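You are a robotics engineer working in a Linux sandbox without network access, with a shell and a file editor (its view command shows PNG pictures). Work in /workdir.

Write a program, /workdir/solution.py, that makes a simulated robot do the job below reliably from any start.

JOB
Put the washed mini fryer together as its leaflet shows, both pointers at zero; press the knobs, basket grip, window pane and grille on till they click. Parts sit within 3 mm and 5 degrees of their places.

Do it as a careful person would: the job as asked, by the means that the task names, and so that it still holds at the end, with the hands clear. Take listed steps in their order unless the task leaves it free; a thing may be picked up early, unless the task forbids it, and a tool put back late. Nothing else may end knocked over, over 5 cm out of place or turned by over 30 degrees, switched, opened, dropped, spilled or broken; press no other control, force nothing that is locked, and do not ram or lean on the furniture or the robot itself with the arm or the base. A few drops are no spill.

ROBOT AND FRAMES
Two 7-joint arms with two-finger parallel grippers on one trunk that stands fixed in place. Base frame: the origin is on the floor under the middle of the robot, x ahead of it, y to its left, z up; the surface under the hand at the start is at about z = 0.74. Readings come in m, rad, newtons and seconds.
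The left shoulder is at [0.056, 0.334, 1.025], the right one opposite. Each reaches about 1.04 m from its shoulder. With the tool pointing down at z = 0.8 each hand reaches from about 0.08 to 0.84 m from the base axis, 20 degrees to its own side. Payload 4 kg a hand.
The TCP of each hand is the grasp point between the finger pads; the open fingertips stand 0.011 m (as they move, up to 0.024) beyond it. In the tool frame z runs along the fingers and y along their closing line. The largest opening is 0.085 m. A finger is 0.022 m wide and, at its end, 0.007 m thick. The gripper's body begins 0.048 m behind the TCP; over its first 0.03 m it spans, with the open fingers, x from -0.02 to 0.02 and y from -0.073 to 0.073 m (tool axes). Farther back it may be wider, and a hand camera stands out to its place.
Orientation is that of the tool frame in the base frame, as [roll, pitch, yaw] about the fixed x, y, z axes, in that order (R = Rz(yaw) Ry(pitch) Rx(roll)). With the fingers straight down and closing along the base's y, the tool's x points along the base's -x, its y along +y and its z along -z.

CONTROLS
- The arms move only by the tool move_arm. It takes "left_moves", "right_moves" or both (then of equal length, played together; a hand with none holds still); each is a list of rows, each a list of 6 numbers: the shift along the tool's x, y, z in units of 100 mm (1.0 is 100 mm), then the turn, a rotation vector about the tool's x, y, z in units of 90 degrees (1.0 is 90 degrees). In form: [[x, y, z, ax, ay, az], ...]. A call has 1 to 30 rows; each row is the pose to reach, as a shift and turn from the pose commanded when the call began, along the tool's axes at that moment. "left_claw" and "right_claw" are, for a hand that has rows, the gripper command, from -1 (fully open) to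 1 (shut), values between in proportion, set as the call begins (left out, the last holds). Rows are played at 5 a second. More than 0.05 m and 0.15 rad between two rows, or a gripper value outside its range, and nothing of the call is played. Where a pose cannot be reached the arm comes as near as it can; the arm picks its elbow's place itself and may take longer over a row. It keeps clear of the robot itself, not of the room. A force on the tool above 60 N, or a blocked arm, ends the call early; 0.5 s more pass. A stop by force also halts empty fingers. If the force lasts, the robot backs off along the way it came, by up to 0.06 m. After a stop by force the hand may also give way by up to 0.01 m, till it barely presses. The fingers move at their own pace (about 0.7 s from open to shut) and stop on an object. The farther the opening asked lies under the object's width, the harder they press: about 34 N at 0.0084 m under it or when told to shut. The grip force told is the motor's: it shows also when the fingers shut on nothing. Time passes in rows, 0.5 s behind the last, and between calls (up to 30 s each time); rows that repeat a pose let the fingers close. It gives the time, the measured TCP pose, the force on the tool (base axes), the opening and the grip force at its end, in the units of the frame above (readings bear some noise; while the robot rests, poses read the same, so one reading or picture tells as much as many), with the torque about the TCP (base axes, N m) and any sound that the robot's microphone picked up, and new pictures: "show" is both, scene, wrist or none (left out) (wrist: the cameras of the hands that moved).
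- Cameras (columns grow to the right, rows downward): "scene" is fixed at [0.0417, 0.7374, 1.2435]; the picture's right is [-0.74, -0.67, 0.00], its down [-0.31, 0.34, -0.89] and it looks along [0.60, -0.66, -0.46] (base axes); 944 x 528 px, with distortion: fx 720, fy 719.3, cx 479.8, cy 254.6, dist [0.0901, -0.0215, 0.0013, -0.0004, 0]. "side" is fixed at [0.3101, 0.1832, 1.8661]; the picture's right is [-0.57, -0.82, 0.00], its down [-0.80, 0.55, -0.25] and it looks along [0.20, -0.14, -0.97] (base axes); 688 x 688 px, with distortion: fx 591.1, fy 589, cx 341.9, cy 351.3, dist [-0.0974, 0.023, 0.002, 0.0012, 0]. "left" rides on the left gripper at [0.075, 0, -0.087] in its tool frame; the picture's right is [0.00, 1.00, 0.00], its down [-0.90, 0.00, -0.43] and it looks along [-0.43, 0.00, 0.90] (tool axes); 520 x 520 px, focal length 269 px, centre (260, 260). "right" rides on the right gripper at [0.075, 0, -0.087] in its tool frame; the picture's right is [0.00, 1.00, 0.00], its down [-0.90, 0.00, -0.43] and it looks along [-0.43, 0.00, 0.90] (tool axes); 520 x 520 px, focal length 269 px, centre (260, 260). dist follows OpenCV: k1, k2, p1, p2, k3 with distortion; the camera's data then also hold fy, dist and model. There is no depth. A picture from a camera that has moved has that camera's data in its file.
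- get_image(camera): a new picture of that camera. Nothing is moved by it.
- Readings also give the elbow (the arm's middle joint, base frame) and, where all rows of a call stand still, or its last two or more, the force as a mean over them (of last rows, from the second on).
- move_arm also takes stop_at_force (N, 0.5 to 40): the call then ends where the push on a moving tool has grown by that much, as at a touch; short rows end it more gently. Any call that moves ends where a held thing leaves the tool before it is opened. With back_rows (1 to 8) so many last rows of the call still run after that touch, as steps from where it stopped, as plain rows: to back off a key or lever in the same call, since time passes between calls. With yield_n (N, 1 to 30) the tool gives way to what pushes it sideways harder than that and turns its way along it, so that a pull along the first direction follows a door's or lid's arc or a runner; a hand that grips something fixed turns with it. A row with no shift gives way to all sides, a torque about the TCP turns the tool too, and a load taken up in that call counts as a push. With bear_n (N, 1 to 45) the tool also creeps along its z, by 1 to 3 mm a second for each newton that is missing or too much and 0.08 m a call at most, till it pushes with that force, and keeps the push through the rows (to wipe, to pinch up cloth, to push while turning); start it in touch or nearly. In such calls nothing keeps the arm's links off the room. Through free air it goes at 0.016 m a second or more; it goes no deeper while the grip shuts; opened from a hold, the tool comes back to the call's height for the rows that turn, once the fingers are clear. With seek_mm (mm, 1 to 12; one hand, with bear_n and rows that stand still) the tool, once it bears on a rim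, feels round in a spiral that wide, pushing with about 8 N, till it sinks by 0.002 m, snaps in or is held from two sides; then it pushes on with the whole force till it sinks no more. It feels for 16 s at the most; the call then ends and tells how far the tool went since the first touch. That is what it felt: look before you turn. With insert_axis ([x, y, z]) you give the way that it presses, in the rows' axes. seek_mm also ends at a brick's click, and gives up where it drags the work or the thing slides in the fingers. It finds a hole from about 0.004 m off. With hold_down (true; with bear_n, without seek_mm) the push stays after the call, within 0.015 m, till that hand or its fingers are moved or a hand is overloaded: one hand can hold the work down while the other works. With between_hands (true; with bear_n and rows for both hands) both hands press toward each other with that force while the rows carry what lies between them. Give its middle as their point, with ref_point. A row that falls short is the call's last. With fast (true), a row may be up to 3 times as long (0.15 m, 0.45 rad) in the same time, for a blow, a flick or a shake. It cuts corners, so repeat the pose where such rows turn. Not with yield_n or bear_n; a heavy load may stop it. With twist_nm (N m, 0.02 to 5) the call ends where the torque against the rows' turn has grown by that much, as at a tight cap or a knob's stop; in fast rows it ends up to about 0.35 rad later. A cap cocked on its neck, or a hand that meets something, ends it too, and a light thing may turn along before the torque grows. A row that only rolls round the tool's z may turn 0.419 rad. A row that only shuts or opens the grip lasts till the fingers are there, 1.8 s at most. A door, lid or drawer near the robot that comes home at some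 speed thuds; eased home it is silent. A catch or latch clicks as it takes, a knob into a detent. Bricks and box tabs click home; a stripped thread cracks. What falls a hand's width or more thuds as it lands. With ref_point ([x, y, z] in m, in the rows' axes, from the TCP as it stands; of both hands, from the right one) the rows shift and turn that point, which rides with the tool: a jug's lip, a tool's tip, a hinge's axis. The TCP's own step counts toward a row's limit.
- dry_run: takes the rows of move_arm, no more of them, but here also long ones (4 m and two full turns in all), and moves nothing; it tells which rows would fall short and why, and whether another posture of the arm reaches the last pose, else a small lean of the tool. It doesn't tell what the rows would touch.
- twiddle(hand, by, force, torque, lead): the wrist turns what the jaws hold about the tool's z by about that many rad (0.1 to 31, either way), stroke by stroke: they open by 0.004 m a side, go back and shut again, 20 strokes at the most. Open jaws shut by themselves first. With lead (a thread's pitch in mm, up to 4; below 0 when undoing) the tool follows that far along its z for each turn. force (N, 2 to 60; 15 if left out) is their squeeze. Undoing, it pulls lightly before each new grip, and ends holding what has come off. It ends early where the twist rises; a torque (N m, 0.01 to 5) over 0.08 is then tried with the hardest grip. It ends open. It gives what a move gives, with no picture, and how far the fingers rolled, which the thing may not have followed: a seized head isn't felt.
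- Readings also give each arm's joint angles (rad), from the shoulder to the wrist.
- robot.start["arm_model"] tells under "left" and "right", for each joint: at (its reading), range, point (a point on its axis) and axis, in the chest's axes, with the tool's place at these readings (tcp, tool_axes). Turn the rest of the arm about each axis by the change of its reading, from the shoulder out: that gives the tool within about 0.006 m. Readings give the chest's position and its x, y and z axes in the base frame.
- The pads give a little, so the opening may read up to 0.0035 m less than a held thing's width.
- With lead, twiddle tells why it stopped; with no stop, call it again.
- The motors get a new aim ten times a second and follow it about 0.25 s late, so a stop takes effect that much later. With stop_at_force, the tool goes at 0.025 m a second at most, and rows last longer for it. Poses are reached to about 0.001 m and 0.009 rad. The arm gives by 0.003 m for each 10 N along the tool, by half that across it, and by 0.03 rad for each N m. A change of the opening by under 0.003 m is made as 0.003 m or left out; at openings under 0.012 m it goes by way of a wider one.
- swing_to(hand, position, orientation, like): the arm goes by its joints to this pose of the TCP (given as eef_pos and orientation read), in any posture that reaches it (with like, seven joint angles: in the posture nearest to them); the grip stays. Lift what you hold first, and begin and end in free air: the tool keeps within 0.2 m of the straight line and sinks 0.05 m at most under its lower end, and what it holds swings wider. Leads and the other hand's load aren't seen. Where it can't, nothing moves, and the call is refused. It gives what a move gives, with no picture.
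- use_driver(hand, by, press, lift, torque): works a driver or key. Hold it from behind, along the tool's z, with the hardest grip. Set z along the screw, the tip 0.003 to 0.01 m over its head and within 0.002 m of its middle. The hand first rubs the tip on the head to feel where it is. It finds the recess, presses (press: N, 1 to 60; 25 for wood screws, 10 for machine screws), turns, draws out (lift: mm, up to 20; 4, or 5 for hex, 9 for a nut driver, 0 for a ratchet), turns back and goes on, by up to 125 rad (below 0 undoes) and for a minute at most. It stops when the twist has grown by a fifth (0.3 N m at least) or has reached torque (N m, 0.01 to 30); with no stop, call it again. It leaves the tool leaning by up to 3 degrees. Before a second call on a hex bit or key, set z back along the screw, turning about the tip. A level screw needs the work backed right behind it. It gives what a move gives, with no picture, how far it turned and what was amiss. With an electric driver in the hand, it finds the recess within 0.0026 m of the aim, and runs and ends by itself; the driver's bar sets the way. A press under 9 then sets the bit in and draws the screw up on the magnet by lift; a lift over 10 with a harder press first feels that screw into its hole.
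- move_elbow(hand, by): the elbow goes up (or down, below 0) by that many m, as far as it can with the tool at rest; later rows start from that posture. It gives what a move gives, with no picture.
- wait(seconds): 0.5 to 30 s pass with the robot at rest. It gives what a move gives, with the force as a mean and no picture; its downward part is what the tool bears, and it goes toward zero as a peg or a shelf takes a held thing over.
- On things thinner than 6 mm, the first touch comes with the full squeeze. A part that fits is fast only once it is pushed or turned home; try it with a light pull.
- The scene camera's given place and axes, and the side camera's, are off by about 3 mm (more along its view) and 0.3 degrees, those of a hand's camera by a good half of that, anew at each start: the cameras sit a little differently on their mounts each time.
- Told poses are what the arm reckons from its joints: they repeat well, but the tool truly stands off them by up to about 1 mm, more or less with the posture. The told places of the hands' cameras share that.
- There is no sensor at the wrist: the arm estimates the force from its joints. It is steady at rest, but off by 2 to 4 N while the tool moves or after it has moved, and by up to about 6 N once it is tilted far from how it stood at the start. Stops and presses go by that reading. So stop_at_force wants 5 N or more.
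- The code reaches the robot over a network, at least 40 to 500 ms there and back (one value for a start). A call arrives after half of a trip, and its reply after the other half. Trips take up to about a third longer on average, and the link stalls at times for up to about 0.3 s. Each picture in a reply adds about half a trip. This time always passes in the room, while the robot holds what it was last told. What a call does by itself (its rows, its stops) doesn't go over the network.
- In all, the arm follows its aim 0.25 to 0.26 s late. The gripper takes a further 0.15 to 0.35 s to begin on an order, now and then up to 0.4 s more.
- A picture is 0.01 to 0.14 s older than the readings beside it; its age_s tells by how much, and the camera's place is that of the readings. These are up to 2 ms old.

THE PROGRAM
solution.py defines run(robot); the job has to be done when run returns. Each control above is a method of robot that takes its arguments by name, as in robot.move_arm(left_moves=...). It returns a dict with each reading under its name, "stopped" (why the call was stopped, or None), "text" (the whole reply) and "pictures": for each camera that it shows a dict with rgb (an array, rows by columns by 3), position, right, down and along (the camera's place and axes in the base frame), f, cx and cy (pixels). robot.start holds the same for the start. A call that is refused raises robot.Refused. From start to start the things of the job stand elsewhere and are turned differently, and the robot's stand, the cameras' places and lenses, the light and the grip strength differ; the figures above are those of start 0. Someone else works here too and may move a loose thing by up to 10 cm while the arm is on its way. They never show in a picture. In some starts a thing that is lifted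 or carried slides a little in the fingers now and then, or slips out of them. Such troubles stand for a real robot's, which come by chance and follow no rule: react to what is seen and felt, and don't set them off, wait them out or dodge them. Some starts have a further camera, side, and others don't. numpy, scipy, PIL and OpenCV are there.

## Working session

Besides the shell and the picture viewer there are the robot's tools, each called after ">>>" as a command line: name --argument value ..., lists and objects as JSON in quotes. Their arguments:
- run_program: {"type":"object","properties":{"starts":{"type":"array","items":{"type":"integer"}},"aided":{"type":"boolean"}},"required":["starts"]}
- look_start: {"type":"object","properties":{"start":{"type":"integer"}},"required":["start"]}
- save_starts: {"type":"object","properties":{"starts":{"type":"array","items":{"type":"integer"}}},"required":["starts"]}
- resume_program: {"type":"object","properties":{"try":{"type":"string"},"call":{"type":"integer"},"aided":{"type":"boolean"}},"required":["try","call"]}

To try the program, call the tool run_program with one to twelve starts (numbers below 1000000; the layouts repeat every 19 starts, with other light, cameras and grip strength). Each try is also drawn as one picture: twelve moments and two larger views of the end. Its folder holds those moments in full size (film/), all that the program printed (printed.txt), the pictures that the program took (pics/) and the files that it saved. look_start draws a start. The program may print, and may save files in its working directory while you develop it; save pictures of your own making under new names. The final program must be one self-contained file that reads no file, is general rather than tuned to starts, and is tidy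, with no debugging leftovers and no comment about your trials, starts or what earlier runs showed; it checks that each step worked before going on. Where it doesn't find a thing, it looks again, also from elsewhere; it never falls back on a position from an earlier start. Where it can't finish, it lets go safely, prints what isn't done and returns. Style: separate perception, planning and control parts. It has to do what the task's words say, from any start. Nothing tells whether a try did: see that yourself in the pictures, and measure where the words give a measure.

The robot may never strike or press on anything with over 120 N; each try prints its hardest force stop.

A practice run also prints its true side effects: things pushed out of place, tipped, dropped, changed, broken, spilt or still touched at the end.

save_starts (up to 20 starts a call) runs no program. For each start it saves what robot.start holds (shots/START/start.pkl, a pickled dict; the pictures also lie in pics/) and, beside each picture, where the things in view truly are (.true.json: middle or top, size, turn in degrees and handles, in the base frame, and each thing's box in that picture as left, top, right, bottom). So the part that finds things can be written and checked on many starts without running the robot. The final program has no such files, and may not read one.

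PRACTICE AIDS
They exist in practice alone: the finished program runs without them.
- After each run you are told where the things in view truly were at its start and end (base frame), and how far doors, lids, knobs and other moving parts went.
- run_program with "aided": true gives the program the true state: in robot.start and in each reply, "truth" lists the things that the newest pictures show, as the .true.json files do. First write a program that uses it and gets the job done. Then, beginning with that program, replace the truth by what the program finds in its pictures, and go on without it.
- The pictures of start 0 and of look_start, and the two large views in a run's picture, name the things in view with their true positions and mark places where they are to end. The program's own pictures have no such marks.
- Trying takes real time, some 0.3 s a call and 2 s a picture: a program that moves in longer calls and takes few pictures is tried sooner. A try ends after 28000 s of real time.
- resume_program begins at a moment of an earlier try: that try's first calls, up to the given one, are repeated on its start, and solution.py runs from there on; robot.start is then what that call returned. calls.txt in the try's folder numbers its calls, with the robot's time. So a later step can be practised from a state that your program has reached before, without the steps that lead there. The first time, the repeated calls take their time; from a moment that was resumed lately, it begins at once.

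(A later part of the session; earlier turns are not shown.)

```bash
cd /workdir/src; cat 00_geometry.py 10_parts.py 15_shapes.py
```

```text
"""Put the mini fryer together, part by part, in the order of its leaflet.

The parts are found in the hand cameras' pictures by fitting models of their edges.  Each is
gripped, checked in the fingers, lowered onto its seat by touch, pressed where it has to click
and then looked at again.  Lengths are in metres, except in the tables of the parts, which are
in millimetres; angles are in degrees.
"""
from dataclasses import dataclass, field, replace
from itertools import islice, product

import cv2
import numpy as np
from scipy import ndimage
from scipy.spatial.transform import Rotation

# ======================================================================================
# Geometry
# ======================================================================================

MM = 0.001
TABLE = 0.74
UP = np.array([0.0, 0.0, 1.0])
DOWN = np.diag([-1.0, 1.0, -1.0])       # fingers down, the camera on the robot's side


def turn(vector):
    """Rotation matrix of a rotation vector given in degrees."""
    return Rotation.from_rotvec(vector, degrees=True).as_matrix()


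def unit(vector):
    return vector / np.linalg.norm(vector)


def frame(position=(0, 0, 0), rotation=np.eye(3)):
    pose = np.eye(4)
    pose[:3, :3], pose[:3, 3] = rotation, position
    return pose


def level(x, y, z, yaw=0.0):
    return frame((x, y, z), turn(UP * yaw))


def inverse(pose):
    return frame(-pose[:3, :3].T @ pose[:3, 3], pose[:3, :3].T)


def carry(pose, points):
    return np.asarray(points) @ pose[:3, :3].T + pose[:3, 3]


def raised(pose, height):
    return frame(UP * height) @ pose


def swung(pose, point, vector):
    """The pose turned about a point by a rotation vector."""
    return frame(point, turn(vector)) @ frame(-point) @ pose


def yaw_of(pose):
    return np.degrees(np.arctan2(pose[1, 0], pose[0, 0]))


def tilt_of(pose):
    return np.degrees(np.arccos(np.clip(pose[2, 2], -1, 1)))


def wrapped(angle, period=360.0):
    return (angle + period / 2) % period - period / 2


def apart(first, second):
    """Distance and angle between two poses."""
    step = inverse(first) @ second
    return np.linalg.norm(step[:3, 3]), np.degrees(Rotation.from_matrix(step[:3, :3]).magnitude())


def between(first, second, share):
    step = inverse(first) @ second
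    vector = Rotation.from_matrix(step[:3, :3]).as_rotvec(degrees=True)
    return first @ frame(step[:3, 3] * share, turn(vector * share))


def tool_axes(spin, lean=(0.0, 0.0)):
    """Axes of a tool spun about the vertical, its fingers leaning out along the vector `lean`."""
    return turn((lean[1], -lean[0], 0.0)) @ turn(UP * spin) @ DOWN


def spin_and_lean(pose):
    """The reverse of tool_axes."""
    along = pose[:3, 2]
    out = np.linalg.norm(along[:2])
    lean = along[:2] / max(out, 1e-9) * np.degrees(np.arctan2(out, -along[2]))
    return yaw_of(turn((-lean[1], lean[0], 0.0)) @ pose[:3, :3] @ DOWN), lean


# ======================================================================================
# The gripper
# ======================================================================================

HANDS = ('left', 'right')
WIDEST = 0.085
FINGER_HALF_WIDTH = 0.011
FINGER_THICKNESS = 0.007
CAMERA_PLACE = np.array([0.075, 0.0, -0.0872])
CAMERA_AXES = turn((0, -25.5, 0)) @ np.array([[0.0, -1, 0], [1, 0, 0], [0, 0, 1]])


def finger_reach(gap):
    """How far the fingertips stand beyond the TCP; they swing forward as they shut."""
    return np.sqrt(0.0568 ** 2 - (0.03706 - (WIDEST - gap) / 2) ** 2) - 0.03203


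def finger_points(gap):
    """Points on the fingers' pads and on the links behind them, in the tool's frame."""
    pads = product((-FINGER_HALF_WIDTH, 0, FINGER_HALF_WIDTH), (0, FINGER_THICKNESS), (0, 0.012, 0.024))
    links = [(x, out, back) for x in (-0.007, 0.007) for out, back in ((0.0095, 0.005), (0.013, 0.015), (0.014, 0.028))]
    return np.array([(x, side * (gap / 2 + out), finger_reach(gap) - back) for x, out, back in (*pads, *links) for side in (-1, 1)])


def body_points(gap):
    """Points on the knuckles, the palm, the camera and the wrist, in the tool's frame."""
    tip, half = finger_reach(gap), gap / 2
    knuckles = [(x, side * y, z) for x in (-0.014, 0.014) for side in (-1, 1) for y, z in (
        (half + 0.016, tip - 0.038), (half + 0.031, tip - 0.050), (0.061 + half / 5, -0.064), (0.068, -0.088))]
    palm = list(product((-0.02, 0, 0.02), (-0.02, 0, 0.02), (-0.05,)))
    fittings = list(product((-0.07, 0.06, 0.10), (-0.025, 0, 0.025), (-0.08, -0.125)))
    wrist = [(radius * np.cos(a), radius * np.sin(a), z) for a in np.radians(range(0, 360, 45))
             for radius, z in ((0.04, -0.08), (0.045, -0.12), (0.05, -0.17), (0.05, -0.24), (0.05, -0.33))]
    return np.array(knuckles + palm + fittings + wrist + [(0.10, 0, -0.16)])


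def hand_points(gap):
    return np.vstack([finger_points(gap), body_points(gap)])


# ======================================================================================
# The parts
# ======================================================================================
# A part's frame lies in the middle of its underside and is turned as in the finished fryer,
# whose basket grip points along -x.

@dataclass(frozen=True)
class Grasp:
    tools: tuple            # the tool's pose in the part's frame; two of them for both hands
    width: float
    opening: float
    cost: float
    seats: bool             # the fingers leave room to set the part onto its seat


def pinches(places, width, opening, spins, rolls=(0,), slants=(0,), cost=0.0, seats=True):
    """Grasps whose fingertips come down to `places`, rolled about and slanted along their closing line."""
    grasps = []
    for spin, roll, slant in product(spins, sorted({s * r for r in rolls for s in (1, -1)}),
                                     sorted({s * r for r in slants for s in (1, -1)})):
        axes = tool_axes(spin) @ turn((slant, roll, 0))
        back = UP * FINGER_HALF_WIDTH * abs(np.sin(np.radians(roll))) - axes[:, 2] * finger_reach(width * MM)
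        tools = tuple(frame(np.array(place) * MM + back, axes) for place in places)
        grasps.append(Grasp(tools, width * MM, opening * MM, cost + abs(roll) + 2 * abs(slant), seats))
    return grasps


X, Y, Z = (1, 0, 0), (0, 1, 0), (0, 0, 1)


def flat_jaws(width, z, thickness):
    """The pinching lines of a flat part: across it, in the middle or near an end, and through its long edges."""
    return (*(((0, y, z), X, width) for y in (0, -15, 15, -30, 30)), *(((x, 0, z), Z, thickness) for x in (5 - width / 2, width / 2 - 5)))


@dataclass(frozen=True)
class Kind:
    boxes: tuple            # (x, y, length, breadth, bottom, top) of the blocks that enclose it
    grasps: tuple = ()
    period: float = 360.0   # it looks and fits the same after this turn
    entry: float = 0.0      # the height over its seat from which it has to come straight down
    slack: float = 2.5      # held this near to its seat's height, it is in
    press: tuple = ()       # (x, y, z, opening) for the fingertips, if it has to click
    perch: float = 0.0      # it may lie on a rack of about this height
    peek: tuple = (0, 0)    # held this far aside, it doesn't hide its seat from the camera
    jaws: tuple = ()        # (place, direction, width) of the lines along which it can be pinched however it lies
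    sag: float = 0.0        # held in one hand, its far side hangs this much lower
    two_faced: bool = False     # it is the same upside down
    sunken: bool = False        # its seat is down in a well, where its height and tilt are hard to see

    @property
    def height(self):
        return max(box[5] for box in self.boxes) * MM

    @property
    def flat(self):
        return self.height < 0.015

    @property
    def corners(self):
        return np.array([(x + a * length / 2, y + b * breadth / 2, z) for x, y, length, breadth, *ends in self.boxes
                         for a in (-1, 1) for b in (-1, 1) for z in ends]) * MM

    @property
    def middle(self):
        return (self.corners.min(axis=0) + self.corners.max(axis=0)) / 2

    def resting(self, tilt=(0, 0, 0)):
        """The pose in which it lies on the origin when it is tipped by a rotation vector."""
        rotation = turn(tilt)
        return frame(-np.append(rotation[:2] @ self.middle, (self.corners @ rotation[2]).min()), rotation)

    @property
    def underside(self):
        """Points all over the bottoms of the blocks."""
        return np.array([(x + a, y + b, bottom) for x, y, length, breadth, bottom, _ in self.boxes
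                         for a in np.linspace(-length / 2, length / 2, 2 + int(length) // 30)
                         for b in np.linspace(-breadth / 2, breadth / 2, 2 + int(breadth) // 30)]) * MM


ACROSS_X, ACROSS_Y = (90, 270), (180, 0)
PAD = Kind(
    boxes=((0, 0, 38, 82, 0, 7),), period=180, entry=16, slack=4.5, perch=12, two_faced=True, sunken=True,
    jaws=flat_jaws(38, 3.5, 7),
    grasps=(*pinches([(0, 0, 1.2)], 38, 52, ACROSS_X, (0, 5), (0, 3, 6)),
            *pinches([(0, 0, 2.6)], 38, 52, ACROSS_X, (0, 5), (3,), cost=4),
            *pinches([(0, 0, -2.5)], 82, 85, ACROSS_Y, (10, 15, 20, 25, 30), seats=False),
            *pinches([(0, 0, 0.8)], 82, 85, ACROSS_Y, (0, 5, 10, 15, 20, 25), cost=30, seats=False)))
KINDS = {
    'leaflet': Kind(boxes=tuple((7 * i, 0, 193 - 14 * i, 420, 0, 28 + 24 * i) for i in range(11))),
    'housing': Kind(boxes=((0, 0, 180, 150, 0, 120), (0, 0, 90, 178, 80, 108), (116, 0, 56, 88, 0, 75),
                           (-108, 0, 36, 38, 90, 127))),
    'pan': Kind(
        boxes=((0, 0, 188, 158, 0, 92),), period=180, entry=96, slack=14, sag=85,
        jaws=tuple(jaw for side in (-1, 1) for jaw in (((0, 73.5 * side, 79), Y, 11), ((88.5 * side, 0, 79), X, 11))),
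        grasps=(*pinches([(0, 73.5, 71), (0, -73.5, 71)], 11, 30, ACROSS_Y, (10, 15, 20, 25, 30, 35, 40)),
                *pinches([(0, 73.5, 77), (0, -73.5, 77)], 11, 26, ACROSS_Y, (10, 15, 20, 25, 30), cost=12))),
    'heater': Kind(
        boxes=((81.5, 0, 52, 112, 89, 128), (82, 0, 8, 64, 128, 137), (79, 0, 36, 80, 0, 89), (-53, 0, 110, 106, 0, 9),
               (16, 0, 28, 70, 0, 7), (40, 0, 32, 28, 0, 93)), entry=86, slack=3.5,
        jaws=(*(((81, y, 108), X, 52) for y in (0, -40, 40)), *(((79, y, 14), X, 35.5) for y in (0, -25, 25)),
              ((66, 0, 60), Y, 79.5)),
        grasps=pinches([(82, 0, 99)], 52, 75, ACROSS_X, (0, 10, 16, 22, 28, 34))),
    'knob': Kind(
        boxes=((0, 0, 27, 11, 0, 17), (0, 0, 11, 27, 0, 17)), entry=10, slack=3.5, press=(2, 0, 16, 0),
        jaws=tuple(((0, 0, 8), turn(UP * angle)[0], 26) for angle in range(0, 180, 15)),
        grasps=(*pinches([(0, 0, 2.2)], 25.5, 42, ACROSS_Y, (0, 10, 16, 22, 28, 34)),
                *pinches([(0, 0, 2.2)], 25.5, 42, (160, 200, 140, 220, 125, 235, 55, 305), (0, 10, 16, 22, 28, 34), cost=6),
                *pinches([(0, 0, 4.5)], 25.5, 38, (125, 150, 180, 210, 235), (0, 12), (8,), seats=False))),
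    'basket': Kind(
        boxes=((25, 0, 128, 114, 0, 59), (-64, 0, 50, 26, 50, 81), (-77.5, 0, 13, 12, 81, 93)), entry=76,
        jaws=(((-77.5, 0, 88), X, 13), ((-77.7, 0, 76), Y, 27), ((25, -55, 50), Y, 3), ((25, 55, 50), Y, 3), ((86, 0, 50), X, 3)),
        grasps=pinches([(-77.5, 0, 82.7)], 13, 32, ACROSS_X, (0, 6, 12))),
    'grip': Kind(
        boxes=((0, 0, 104, 23, 0, 18),), entry=13, slack=3.5, press=(40, 0, 18, 0), peek=(30, 35),
        jaws=(((40, 0, 9), Y, 22), ((40, 0, 9), Z, 17), ((-15, 0, 10), Y, 20)),
        grasps=pinches([(40, 0, 3)], 22, 42, ACROSS_Y, (0, 8, 14, 20, 26, 32))),
    'cover': Kind(
        boxes=((0, 0, 188, 158, 0, 21), (0, 0, 13, 80, 21, 54), *((51.5, y, 46, 32, 21, 36) for y in (-29, 29))), entry=30,
        jaws=(((0, 0, 45), X, 13),),
        grasps=pinches([(0, 0, 38)], 13, 32, ACROSS_X, (0, 8, 14, 20, 26))),
    'pane': Kind(
        boxes=((0, 0, 50, 100, 0, 13),), period=180, entry=8, press=(0, 0, 12.5, 33),
        jaws=flat_jaws(50, 8, 10.5),
        grasps=pinches([(0, 0, 6)], 50, 66, ACROSS_X, (0, 6, 12), (0, 3))),
    'pale pad': PAD,
    'dark pad': PAD,
    'grille': Kind(
        boxes=((0, 0, 52, 96, 0, 11),), period=180, entry=11, slack=4, press=(0, 0, 11, 33),
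        jaws=flat_jaws(52, 5.5, 11),
        grasps=(*pinches([(0, 0, 2.5)], 52, 68, ACROSS_X, (0, 6, 12, 18)),
                *pinches([(0, 0, 4)], 52, 68, ACROSS_X, (0, 6, 12), (4,)))),
}


@dataclass(eq=False)
class Part:
    name: str
    kind_name: str
    host: 'Part' = None     # the part that it is fitted to
    place: tuple = (0, 0, 0)    # its seat in the host's frame
    pose: np.ndarray = None
    last: np.ndarray = None     # where it was before its pose got lost
    fitted: bool = False
    clicked: bool = False
    shunned: tuple = ()     # the tool's poses at which taking it has failed

    @property
    def kind(self):
        return KINDS[self.kind_name]

    @property
    def seat(self):
        return self.host.pose @ frame(np.array(self.place) * MM)

    @property
    def middle(self):
        return carry(self.pose, self.kind.middle)

    @property
    def corners(self):
        return carry(self.pose, self.kind.corners)

    @property
    def on_fryer(self):
        return self.corners[:, 2].min() > TABLE + 0.025

    @property
    def may_lie_on_fryer(self):
        """Whether it got lost well above the table and near its seat."""
        return (self.host is not None and self.last is not None and self.last[2] > TABLE + self.kind.middle[2] + 0.04
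                and np.linalg.norm((self.last - self.seat[:3, 3])[:2]) < 0.25)

    @property
    def upset(self):
        return tilt_of(self.pose) > 10

    @property
    def steady(self):
        """Whether it lies on the table on one of its broad sides."""
        sides = 180 if self.kind.flat else 90
        return abs(wrapped(tilt_of(self.pose), sides)) < 7 and self.corners[:, 2].min() < TABLE + 0.004

    def settle(self):
        """Take it to lie flat on the table, the right way up or upside down, if it very nearly does."""
        top = self.pose[:3, 2]
        if abs(wrapped(tilt_of(self.pose), 180)) < (4 if self.upset else 2) and self.corners[:, 2].min() < TABLE + 0.0025:
            self.pose = swung(self.pose, self.middle, np.degrees(np.cross(top, UP * np.sign(top[2]))))
            self.pose = raised(self.pose, TABLE - self.corners[:, 2].min())

    def aversion(self, tool):
        """What it costs to try a grasp that is like some that have failed."""
        return 40 * sum(np.all(np.less(apart(tool, other), (0.008, 12))) for other in self.shunned)

    def lose(self):
        if self.pose is not None:
            self.last, self.pose = self.middle, None

    def distances(self, points):
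        """How far each point lies outside its blocks; less than zero within them."""
        boxes, local = np.array(self.kind.boxes) * MM, carry(inverse(self.pose), points)[:, None]
        out = np.dstack([abs(local[..., :2] - boxes[:, :2]) - boxes[:, 2:4] / 2,
                         np.maximum(boxes[:, 4] - local[..., 2], local[..., 2] - boxes[:, 5])])
        return (np.linalg.norm(np.maximum(out, 0), axis=2) + np.minimum(out.max(axis=2), 0)).min(axis=1)

    def alike(self, pose):
        """The poses in which it looks and fits as in this one."""
        return [pose @ level(0, 0, 0, yaw) for yaw in np.arange(0, 360, self.kind.period)]

    def turned_like(self, pose, model):
        return min(self.alike(pose), key=lambda other: apart(other, model)[1])

    def seats(self):
        return self.alike(self.seat)

    def nearest_seat(self):
        return self.turned_like(self.seat, self.pose)

    def is_seated(self):
        error = inverse(self.nearest_seat()) @ self.pose
        distance, angle = apart(np.eye(4), error)
        if self.clicked:
            return distance < 0.015
        if self.kind.sunken:
            return abs(error[:2, 3]).max() < 0.002 and distance < 0.006 and angle < 8.5
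        return distance < 0.003 and angle < 4


def fryer_parts():
    """The housing and what is fitted to it, in the order of the leaflet's steps."""
    housing = Part('housing', 'housing', fitted=True)
    pan = Part('oil pan', 'pan', housing, (0, 0, 31))
    heater = Part('heating unit', 'heater', pan, (41.6, 0, 9))
    basket = Part('basket', 'basket', pan, (-34, 0, 18))
    cover = Part('cover', 'cover', pan, (0, 0, 85))
    return [housing, pan, heater,
            Part('temperature knob', 'knob', heater, (82.1, -28, 128)),
            Part('timer knob', 'knob', heater, (82.1, 28, 128)),
            basket,
            Part('basket grip', 'grip', basket, (-117.3, 0, 82)),
            cover,
            Part('window pane', 'pane', cover, (-48.2, 0, 18)),
            Part('grease filter pad', 'pale pad', cover, (51.5, 0, 22)),
            Part('charcoal filter pad', 'dark pad', cover, (51.5, 0, 29)),
            Part('grille', 'grille', cover, (51.5, 0, 28))]


# ======================================================================================
# Perception: what the parts look like
# ======================================================================================

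DARK, ANY, LIGHT = -1, 0, 1


@dataclass(frozen=True)
class Block:
    """An upright block with rounded corners; one without height is a mark on a face."""
    x: float
    y: float
    length: float
    breadth: float
    radius: float
    bottom: float
    top: float
    tone: int = DARK        # how it stands out from what lies round it; None if it only blanks its part's edges
    flare: float = 0.0      # how much farther out its sides stand at the bottom
    wall: float = 0.0       # the width of its rim, if it is open at the top
    hole: int = None        # how the opening stands out from the rim, if it does
    crease: int = None      # how the top stands out from the sides, if it does
    taper: float = 0.0      # by what share its breadth grows from one end to the other
    bevel: float = 0.0      # how far its upper and lower edges are broken
    weight = 1.0

    def ring(self, z, out=0.0):
        """The corners of its outline, anticlockwise."""
        radius = max(self.radius + out, 0.01)
        reach = np.array([self.length, self.breadth]) / 2 + out - radius
        arc = np.linspace(0, 90, 2 + min(int(self.radius / 1.5), 5))
        x, y = np.transpose([reach * signs + radius * np.array([np.cos(a), np.sin(a)])
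                             for quarter, signs in enumerate(((1, 1), (-1, 1), (-1, -1), (1, -1)))
                             for a in np.radians(90 * quarter + arc)])
        return np.column_stack([self.x + x, self.y + y * (1 + self.taper * x / self.length), np.full(len(x), z)]) * MM

    def edges(self):
        """Start, end, the normals of the two faces that meet there and its tone as outline and as crease."""
        top, inner = self.ring(self.top, -self.bevel), self.ring(self.top, -self.wall)
        rings = [self.ring(self.bottom, self.flare - self.bevel)] if self.top > self.bottom else []
        rings += [self.ring(self.bottom + self.bevel, self.flare), self.ring(self.top - self.bevel), top] if self.bevel else [top]
        runs = np.roll(top, -1, axis=0) - top
        real = np.flatnonzero(np.linalg.norm(runs, axis=1) > 1e-7)
        for this, following in zip(real, np.roll(real, -1)):
            end = (this + 1) % len(top)
            below = -UP if len(rings) > 1 else 0 * UP
            for lower, upper in zip(rings, rings[1:]):
                side, beside = (unit(np.cross(runs[index], upper[index] - lower[index])) for index in (this, following))
                yield lower[this], lower[end], side, below, self.tone, None
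                yield lower[end], upper[end], side, beside, self.tone, None
                below = side
            yield top[this], top[end], UP, below, self.tone, self.crease
            if self.hole is not None:
                yield inner[this], inner[end], UP, 0 * UP, self.hole, None

    def span(self, starts, eye, inset):
        """The shares of their way between which lines from `starts` to `eye` run inside it."""
        around = np.array([(np.cos(a), np.sin(a), 0) for a in np.radians(range(0, 360, 45))])
        normals = np.vstack([around, UP, -UP])
        reach = np.array([self.length, self.breadth, 0]) / 2 - self.radius
        limits = np.append(abs(around) @ reach + self.radius + self.flare / 2 - inset,
                           (self.top - self.bottom + inset, 0)) * MM
        slopes = (eye - starts) @ normals.T
        shares = (limits - starts @ normals.T) / np.where(abs(slopes) < 1e-9, 1e-9, slopes)
        return (np.where(slopes <= -1e-9, shares, 0).max(axis=1), np.where(slopes > -1e-9, shares, 1).min(axis=1))

    def hides(self, points, eye):
        """Which of the points, given in its part's frame, it hides from the eye."""
        origin = np.array([self.x, self.y, self.bottom]) * MM
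        starts, eye = points - origin, eye - origin
        enter, leave = self.span(starts, eye, 0.0)
        hidden = (leave - enter) * np.linalg.norm(eye - starts, axis=1) > 1.5 * MM
        if self.wall:
            first, last = self.span(starts, eye, self.wall)
            hidden &= (first > enter + 0.002) | (last < leave - 0.002)
        return hidden


@dataclass(frozen=True)
class Stroke:
    """A line that is seen from the side `normal`, with a face of the given tone on its left."""
    corners: tuple
    normal: tuple
    tone: int
    weight = 1.0

    def edges(self):
        corners = np.array(self.corners) * MM
        for start, end in zip(corners, corners[1:]):
            yield start, end, np.array(self.normal), 0 * UP, self.tone, None


@dataclass(frozen=True)
class Tube:
    """A bent tube of bare metal."""
    corners: tuple
    thickness: float
    weight = 0.35           # its edges come and go with the light

    def edges(self):
        corners = np.array(self.corners) * MM
        for start, end in zip(corners, corners[1:]):
            along = unit(end - start)
            faces = [turn(along * angle) @ unit(np.cross(along, (1, 2, 3))) for angle in range(0, 361, 60)]
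            for first, second in zip(faces, faces[1:]):
                out = unit(first + second) * self.thickness / 2 * MM
                yield start + out, end + out, first, second, ANY, None


class Shape:
    """A thing's blocks and points along their edges, of which the share `sure` shows in any light."""

    def __init__(self, *pieces, spacing, sure=0.8, matt=False):
        self.sure = sure
        self.matt = matt        # its blocks don't stand out from each other
        self.solids = {index: piece for index, piece in enumerate(pieces)
                       if isinstance(piece, Block) and piece.top > piece.bottom}
        rows = []
        for owner, piece in enumerate(pieces):
            for start, end, first, second, tone, crease in piece.edges():
                length = np.linalg.norm(end - start) / MM
                count = 0 if tone is None else int(np.ceil(length / spacing - 0.02))
                rows += [(start + (step + 0.5) / count * (end - start), (end - start) / length / MM, first, second, tone,
                          crease is not None, crease or ANY, piece.weight * length / count / spacing, owner)
                         for step in range(count)]
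        (self.points, self.tangents, self.first, self.second, self.tones, self.creased, self.crease_tones,
         self.weights, self.owners) = map(np.array, zip(*rows))
        self.radius = np.percentile(np.linalg.norm(self.points[:, :2], axis=1), 80)

    def facing(self, eye):
        """The edge points that show to an eye: their numbers, tangents (inside on the left) and tones."""
        sight = eye - self.points
        first, second = (np.einsum('ij,ij->i', normals, sight) > 0 for normals in (self.first, self.second))
        shown = np.flatnonzero((first != second) | first & self.creased)
        tones = np.where(first & second, self.crease_tones, self.tones)
        return shown, self.tangents[shown] * np.where(first[shown], 1, -1)[:, None], tones[shown]

    def hides(self, points, eye, owners=None):
        hidden = np.zeros(len(points), bool)
        for index, block in self.solids.items():
            if block.tone is not None or owners is not None:
                hidden |= block.hides(points, eye) & (owners != index)
            if self.matt and owners is not None:
                hidden |= block.hides(points, 2 * points - eye) & (owners != index) & np.isin(owners, list(self.solids))
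        return hidden
```

```bash
cd /workdir/src; cat 16_models.py 20_perception.py
```

```text
FINGER_PADS = Shape(*(
    Stroke([(x, side * y, z) for x, y, z in corners[::side]], np.multiply(normal, (1, side, 1)), tone)
    for side in (1, -1) for corners, normal, tone in (
        (((11, 43.8, 5.4), (11, 43.8, -26.05), (11, 48.9, -26.05), (11, 48.9, -4.6)), (1, 0, 0), LIGHT),
        (((11, 48.9, 7.4), (11, 43, 7.4)), (1, 0, 0), DARK),
        (((6, 42.5, 11.4), (-7, 42.5, 11.4)), (0, -1, 0), DARK),
        (((-11, 42.5, 7.4), (-11, 42.5, -24)), (0, -1, 0), DARK))), spacing=1.5)


def mark(x, y, length, breadth, radius, z, tone):
    return Block(x, y, length, breadth, radius, z, z, tone)


def mark_below(*measures):
    block = mark(*measures)
    ring = block.ring(block.top)[::-1] / MM
    return Stroke((*ring, ring[0]), (0, 0, -1), block.tone)


ELEMENT = ((54, 10.8, 89.3), (27, 10.8, 89.3), (27, 10.8, 3.2), (1.2, 50.1, 3.2), (-105.2, 50.1, 3.2), (-105.2, 18.1, 3.2),
           (-18, 18.1, 3.2))
SHAPES = {
    'leaflet': Shape(
        Stroke(((61, 210, 265), (-96.6, 210, 4.2), (-96.6, -210, 4.2), (61, -210, 265)), (-0.86, 0, 0.52), LIGHT), spacing=6),
    'housing': Shape(
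        Block(-0.9, 0, 178.9, 149, 21.6, 10, 119.2, LIGHT, wall=2.8, hole=DARK), Block(-0.9, 0, 179.1, 151.4, 22, 0, 10),
        Block(122, 0, 43.8, 88.8, 6, 0, 72.8, wall=2), Block(94, 0, 12, 88, 0, 0, 73, None),
        Block(-107.7, 0, 34, 39.9, 0, 100, 118.2), *(Block(-0.9, side * 81.8, 78.5, 14, 3, 81.7, 95.7) for side in (-1, 1)),
        spacing=4, sure=0.65),
    'cover': Shape(
        Block(0, 0, 185.8, 156.1, 25.3, 4, 20, ANY, flare=-0.8, crease=LIGHT), mark(-48, 0, 37.5, 87.4, 4, 21.3, DARK),
        Block(0, 0, 13, 82.2, 2.5, 46.1, 51), Block(51.9, 0, 45.4, 89.5, 0, 21.7, 36.2, wall=3),
        *(Block(51.9 + side * 23, 0, 8, 26, 0, 21, 39, None) for side in (-1, 1)), spacing=3, sure=0.73),
    'pan': Shape(
        Block(0, 0, 187.2, 157.3, 25.9, 89.7, 91.7, wall=9.9, hole=DARK), Block(0, 0, 168.6, 138.8, 16, 0, 89.7, flare=2.9, wall=2),
        spacing=4, sure=0.66),
    'heater': Shape(
        Block(81.1, 0, 51.9, 111.8, 9.2, 89.1, 127.1, bevel=1.9), Block(79.2, 0, 35.4, 79.2, 3.3, 0, 89.1),
        mark(81.1, 0, 46.5, 106.7, 0, 127.1, LIGHT), mark(97.2, 0, 6.4, 6.4, 3.2, 127.1, DARK),
        *(mark(x, 0, 10.2, 108.4, 0, 8, LIGHT) for x in (-88.5, -23.2)),
        *(Tube([(x, side * y, z) for x, y, z in ELEMENT], 4) for side in (-1, 1)), spacing=3, sure=0.6, matt=True),
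    'basket': Shape(
        mark(24.6, 0, 125.5, 111.5, 14.9, 56, LIGHT), mark(24.6, 0, 122.3, 108.3, 13.3, 56, DARK),
        Block(-77.7, 0, 22.8, 27.1, 0, 71, 81.6, ANY, crease=ANY), Block(-77.6, 0, 12.4, 11.6, 0, 81.6, 92.1, ANY, crease=ANY),
        *(mark(-53, side * 9.9, 26, 1.75, 0, 78.1, LIGHT) for side in (-1, 1)), spacing=3, sure=0.76),
    'pane': Shape(Block(0, 0, 49.75, 99.8, 11.4, 4.9, 11, wall=8.9, hole=LIGHT), Block(0, 0, 37, 87, 4, 0, 5, None, wall=1.5),
                  mark_below(0, 0, 31.7, 81.4, 1, 10.5, LIGHT), spacing=2),
    'grille': Shape(
        Block(0, 0, 49.5, 94.6, 2, 0, 10.2, ANY, crease=LIGHT),
        mark_below(0, 0, 51.4, 95.2, 3, 0, LIGHT), mark_below(0, 0, 48, 92.1, 1, 0, DARK),
        *(mark(7.74 * row, side * (16.7 - 6.7 * (row % 2) + 13.4 * slot), 3.6, 9.9, 1.4, 11.3, DARK)
          for row in range(-2, 3) for side in (-1, 1) for slot in range(2 + row % 2)), spacing=2.5, sure=0.75),
    'grip': Shape(
        Block(39.8, 0, 23.9, 22.3, 6.8, 0.7, 19, bevel=2), Block(-6.45, 0, 90, 19.8, 9.3, 2.5, 18.25, taper=-0.3, bevel=2.5),
        mark(13.6, 0, 15.7, 9.8, 0, 18.8, LIGHT), spacing=2, matt=True),
    'dark pad': Shape(Block(0, 0, 37.6, 81.65, 1, 1.4, 6.3), spacing=2),
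    'pale pad': Shape(Block(0, 0, 37.9, 81.75, 1, 1.2, 6.5, ANY, crease=LIGHT), spacing=2),
    'knob': Shape(
        Block(-0.15, 0, 28, 28, 14, 0.3, 1.8), Block(-0.15, 0, 24, 24, 12, 1.8, 15.9, flare=0.5),
        mark(-6.8, 0, 13.9, 2.8, 0, 17.3, LIGHT), mark_below(0, 0, 6.2, 6.2, 3.1, 0, DARK),
        Stroke([(-13.3, y, z) for y, z in ((1.8, 2.5), (-1.8, 2.5), (-1.8, 17.5), (1.8, 17.5), (1.8, 2.5))], (-1, 0, 0), LIGHT),
        spacing=1.2, sure=0.8, matt=True),
}
SHADES = {'pale pad': (0.75, np.inf), 'dark pad': (0, 0.7)}
# The dark pad shows no edges against the dark walls of the cover's well.
WELL_WALLS = Shape(*(Block(51.9 + x, side * y, length, breadth, 0, 21, 45) for side in (-1, 1)
                     for x, y, length, breadth in ((0, 42.5, 47, 7), (-20.5, 29, 7, 35), (20.5, 29, 7, 35))), spacing=50)

# ======================================================================================
# Perception: pictures
# ======================================================================================

TOLD_MOUNT = frame(CAMERA_PLACE, CAMERA_AXES)


class Picture:
    """A hand camera's picture with its true place, its edges and what the hand hides in it."""

    def __init__(self, raw, mount, gap):
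        axes = Rotation.from_matrix(np.column_stack([raw['right'], raw['down'], raw['along']])).as_matrix()
        self.tool = frame(raw['position'], axes) @ inverse(TOLD_MOUNT)
        self.camera = self.tool @ mount
        self.focal, self.centre = raw['f'], np.array([raw['cx'], raw['cy']]) - 0.5
        self.rgb = np.asarray(raw['rgb'], np.float32)
        red, green, blue = cv2.split(self.rgb)
        self.layers = cv2.merge([(red + green + blue) / 3, 0.7 * (red - 1.12 * blue)])     # lightness, woodiness
        self.masked, self.changed, self.maps = np.zeros(red.shape, np.uint8), None, {}
        if gap is not None:
            self.mask(self.tool, finger_hulls(gap))

    @property
    def eye(self):
        return self.camera[:3, 3]

    def pixels(self, points):
        local = carry(inverse(self.camera), points)
        return local[..., :2] / np.maximum(local[..., 2:], 0.005) * self.focal + self.centre

    def mask(self, pose, hulls):
        for hull in hulls:
            outline = cv2.convexHull(np.round(self.pixels(carry(pose, hull))).astype(np.int32))
            cv2.fillConvexPoly(self.masked, outline, 1)
            cv2.polylines(self.masked, [outline], True, 1, 4)
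        self.maps.clear()

    def mask_unchanged(self, earlier, moved):
        """Mask what looks as in an earlier picture from about the same place; the fryer has since been `moved`."""
        square = grid((100, 200), (100, 200), (0, 1)) + self.eye - UP * 0.25
        now, size = cv2.GaussianBlur(self.rgb, None, 1.0), self.masked.shape[::-1]
        changed = self.masked + earlier.masked == 0
        for shift in (np.eye(4), moved):
            match = cv2.getPerspectiveTransform(*np.float32([earlier.pixels(square), self.pixels(carry(shift, square))]))
            then = cv2.warpPerspective(cv2.GaussianBlur(earlier.rgb, None, 1.0), match, size, borderMode=cv2.BORDER_REPLICATE)
            gain = np.median((now + 1) / (then + 1), axis=(0, 1))
            least, most = cv2.erode(then, None), cv2.dilate(then, None)
            excess = np.maximum(np.minimum(least * gain, GLARE) - now, (now - most * gain) * (most < GLARE)).max(axis=2)
            changed &= excess > 0.06 * (30 + now.mean(axis=2))
        self.changed = cv2.morphologyEx(np.uint8(changed), cv2.MORPH_OPEN, np.ones((2, 2)))
        self.masked[cv2.dilate(self.changed, None, iterations=4) == 0] = 1
        self.maps.clear()

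    def shows(self, pixels):
        inside = np.all((pixels > 4) & (pixels < np.array(self.masked.shape[::-1]) - 5), axis=-1)
        column, row = np.where(inside[..., None], pixels, 0).astype(int).T
        return inside & (self.masked[row, column] == 0).T

    def outward(self, points, tangents):
        """The pixels of edge points and the directions there that lead out of the thing."""
        pixels = self.pixels(points)
        along = self.pixels(points + 0.001 * tangents) - pixels
        return pixels, along[:, ::-1] * (-1, 1) / np.maximum(np.linalg.norm(along, axis=1, keepdims=True), 1e-9)

    def nearest_edges(self, pixels, normals, tones, reach):
        """For each pixel, how far along its normal a fitting edge lies, and how clear that is (0 to 1)."""
        steps = np.arange(-reach - 3, reach + 3.1, 0.5)
        profile = 0
        for aside in (-1.2, 0, 1.2):
            spots = (pixels + aside * normals[:, ::-1] * (-1, 1))[:, None] + steps[:, None] * normals[:, None]
            profile += cv2.remap(self.layers, spots.astype(np.float32), None, cv2.INTER_LINEAR, None, cv2.BORDER_REPLICATE) / 3
        slopes = 2 * ndimage.gaussian_filter1d(profile, 1.3, axis=1, order=1, mode='nearest')
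        strength = edge_strength(slopes[..., 0], slopes[..., 1], tones[:, None])
        before, here, after = strength[:, :-2], strength[:, 1:-1], strength[:, 2:]
        offsets = steps[1:-1] + 0.25 * (before - after) / np.minimum(before - 2 * here + after, -1e-6)
        contrast = here / (profile[:, 1:-1, 0] + 30)
        clear = (here > before) & (here >= after) & (abs(offsets) < reach + 0.5)
        clear = clear * contrast ** 2 / (contrast ** 2 + FAINT ** 2)
        best = np.argmax(clear * contrast ** 0.3 / (1 + (offsets / reach) ** 2), axis=1)
        chosen = np.arange(len(pixels)), best
        return np.where(clear[chosen] > 0, offsets[chosen], 0), clear[chosen]


FAINT = 0.035
GLARE = 245             # lighter than this, a picture shows no differences


def edge_strength(lighter, woodier, tones):
    """How much a change of lightness and colour, going outward, looks like the edge of a thing of that tone."""
    return np.hypot(np.where(tones == ANY, lighter, np.maximum(-tones * lighter, 0)), np.maximum(woodier, 0))


def finger_hulls(gap):
    """Point sets that enclose the palm and the links of the fingers, in the tool's frame."""
    tip, half = finger_reach(gap) / MM, gap / 2 / MM
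    links = ((20, ((0, -50), (25, -50), (45, -58), (45, -75), (0, -75))),
             (11, ((half, tip - 1), (half + 7, tip - 1), (half + 7, tip - 38), (half, tip - 38))),
             (7, ((half + 7, tip - 10), (half + 13, tip - 15), (half + 14, tip - 40), (half + 5, tip - 45))),
             (19, ((half + 3, tip - 42), (half + 10, tip - 38), (half + 16, tip - 43), (24, -70), (5, -70))),
             (10, ((half + 5, tip - 38), (half + 28, tip - 47), (68 + half / 5, -60), (60, -80))))
    return [np.array([(x, side * y, z) for x in (-depth, depth) for y, z in outline]) * MM
            for depth, outline in links for side in (-1, 1)]


# ======================================================================================
# Perception: fitting
# ======================================================================================

@dataclass
class Sighting:
    pose: np.ndarray
    support: float          # the share of the edges in view that were found
    seen: float             # the share of the edges that face the camera and are in view


def edges_in_view(shape, pose, picture, others):
    """The shape's edge points that nothing hides: places, tangents, tones and weights."""
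    eye = carry(inverse(pose), picture.eye)
    shown, tangents, tones = shape.facing(eye)
    clear = ~shape.hides(shape.points[shown], eye, shape.owners[shown])
    whole = shape.weights[shown][clear].sum()
    points = carry(pose, shape.points[shown])
    clear &= picture.shows(picture.pixels(points))
    for other, place in others:
        into = inverse(place)
        hidden = np.flatnonzero(clear)[other.hides(carry(into, points[clear]), carry(into, picture.eye))]
        clear[hidden] = False
        whole -= 0.7 * shape.weights[shown][hidden].sum() * (other is WELL_WALLS)
    return shape.points[shown][clear], tangents[clear], tones[clear], shape.weights[shown][clear], whole


def refine(shape, pictures, pose, prior, spread, others=(), reaches=(5, 4, 3, 2, 2, 1.5, 1.5), pivot=None):
    """Fit a shape's edges to the pictures, starting from `pose`.

    `spread` tells how far it is likely to be from `prior`: in mm along and degrees about the axes
    of `pivot`, a frame that is the part's own unless it is given.
    """
    pivot = prior if pivot is None else pivot
    stiffness = 1 / (np.array(spread, float) * np.repeat((MM, np.pi / 180), 3)) ** 2
    for turn_number, reach in enumerate(reaches):
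        if turn_number in (0, 3):
            views = [(picture, *edges_in_view(shape, pose, picture, others)) for picture in pictures]
            views = [view for view in views if len(view[1]) > 3]
            if not views:
                return Sighting(pose, 0.0, 0.0)
        moved = inverse(pivot) @ pose @ inverse(prior) @ pivot
        drift = np.concatenate([moved[:3, 3], Rotation.from_matrix(moved[:3, :3]).as_rotvec()])
        matrix, pull, found = np.diag(stiffness), -stiffness * drift, 0.0
        for picture, points, tangents, tones, weights, _ in views:
            placed = carry(pose, points)
            pixels, normals = picture.outward(placed, tangents @ pose[:3, :3].T)
            offsets, clear = picture.nearest_edges(pixels, normals, tones, reach)
            local = carry(inverse(picture.camera), placed)
            slope = np.column_stack([normals, -np.sum(normals * local[:, :2], axis=1) / local[:, 2]])
            slope = (slope * picture.focal / local[:, 2:]) @ picture.camera[:3, :3].T @ pivot[:3, :3]
            rows = np.hstack([slope, np.cross(carry(inverse(pivot), placed) - drift[:3], slope)])
            trust = weights * clear / (1 + (offsets / (0.4 * reach)) ** 2)
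            matrix += rows.T @ (rows * trust[:, None])
            pull += rows.T @ (offsets * trust)
            found += np.sum(weights * clear / (1 + offsets ** 4))
        step = np.linalg.solve(matrix, pull)
        moved = frame(drift[:3] + step[:3], turn(np.degrees(step[3:])) @ turn(np.degrees(drift[3:])))
        pose = pivot @ moved @ inverse(pivot) @ prior
    in_view = [view[4].sum() for view in views]
    return Sighting(pose, found / sum(in_view), max(part / view[5] for part, view in zip(in_view, views)))


# ======================================================================================
# Perception: searching
# ======================================================================================

DIRECTIONS = 16
UNSEEN = 12             # what an edge that is out of sight counts for, in percent of a clear one


def edge_maps(picture, slack):
    """For each tone and outward direction, how well an edge fits within `slack` pixels of each pixel."""
    if not picture.maps:
        smooth = cv2.GaussianBlur(picture.layers, None, 0.8)
        across, down = (cv2.Sobel(smooth, -1, dx, 1 - dx, scale=1 / 8) / (smooth[..., :1] + 30) for dx in (1, 0))
        picture.maps[0] = np.zeros((3, DIRECTIONS, *picture.masked.shape), np.uint8)
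        for direction in range(DIRECTIONS):
            cos, sin = (float(function(2 * np.pi * direction / DIRECTIONS)) for function in (np.cos, np.sin))
            outward, sideways = cos * across + sin * down, cos * down - sin * across
            askew = 1.3 * np.hypot(sideways[..., 0], sideways[..., 1])
            for tone in (DARK, ANY, LIGHT):
                contrast = np.maximum(edge_strength(outward[..., 0], outward[..., 1], np.array(tone)) - askew, 0) ** 2
                picture.maps[0][tone, direction] = cv2.GaussianBlur(100 * contrast / (contrast + FAINT ** 2), None, 0.7)
    if slack not in picture.maps:
        disc = cv2.getStructuringElement(cv2.MORPH_ELLIPSE, (2 * slack + 1,) * 2)
        maps = np.empty(picture.maps[0].shape, np.int8)
        for layer in np.ndindex(3, DIRECTIONS):
            maps[layer] = cv2.dilate(picture.maps[0][layer], disc)
        maps -= (0.7 * maps[ANY].mean(axis=0, dtype=np.float32) + UNSEEN).astype(np.int8)
        maps[..., picture.masked > 0] = maps[..., [0, -1], :] = maps[..., [0, -1]] = 0
        picture.maps = {0: picture.maps[0], slack: maps}
    return picture.maps[slack]


def rate(shape, pictures, pose, shifts, slack, count=48):
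    """How well the shape's edges fit at `pose`, moved by each of the `shifts`."""
    total = np.zeros(len(shifts))
    for picture in pictures:
        maps = edge_maps(picture, slack)
        shown, tangents, tones = shape.facing(carry(inverse(pose), picture.eye))
        if len(shown):
            marks = np.cumsum(shape.weights[shown])
            chosen = np.searchsorted(marks, (np.arange(count) + 0.5) / count * marks[-1])
            points = carry(pose, shape.points[shown[chosen]])
            normals = picture.outward(points, tangents[chosen] @ pose[:3, :3].T)[1]
            directions = np.round(np.arctan2(normals[:, 1], normals[:, 0]) / 2 / np.pi * DIRECTIONS).astype(np.int32)
            local = (carry(inverse(picture.camera), points).T[:, :, None].astype(np.float32)
                     + np.ascontiguousarray((shifts @ picture.camera[:3, :3]).T[:, None], np.float32))
            scale = np.float32(picture.focal) / np.maximum(local[2], 0.005)
            columns, rows = (np.clip(local[axis] * scale + np.float32(picture.centre[axis] + 0.5), 0, size - 1).astype(np.int32)
                             for axis, size in enumerate(picture.masked.shape[::-1]))
            layer = (tones[chosen].astype(np.int32) % 3 * DIRECTIONS + directions % DIRECTIONS) * maps.shape[2]
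            total += maps.take((rows + layer[:, None]) * maps.shape[3] + columns).sum(axis=0) / count / 100
    return total


def grid(*ranges):
    """All the shifts within (reach, step) in mm along each axis."""
    return np.array(list(product(*(np.arange(-reach, reach + step / 2, step) for reach, step in ranges)))) * MM


def calibrate_mount(raw):
    """The camera's true pose on the tool, from where it sees the wide open fingers; None if it doesn't."""
    picture = Picture(raw, TOLD_MOUNT, None)
    shifts = grid((5, 0.5), (5, 0.5), (9, 1)) @ picture.camera[:3, :3].T
    guess = frame(shifts[rate(FINGER_PADS, [picture], picture.tool, shifts, 1, 64).argmax()]) @ picture.tool
    sighting = refine(FINGER_PADS, [picture], guess, picture.tool, (2, 2, 4, 0.1, 0.1, 0.1), pivot=picture.camera,
                      reaches=(2, 2, 1.5, 1.5))
    return inverse(sighting.pose) @ picture.camera if sighting.support > 0.65 else None
```

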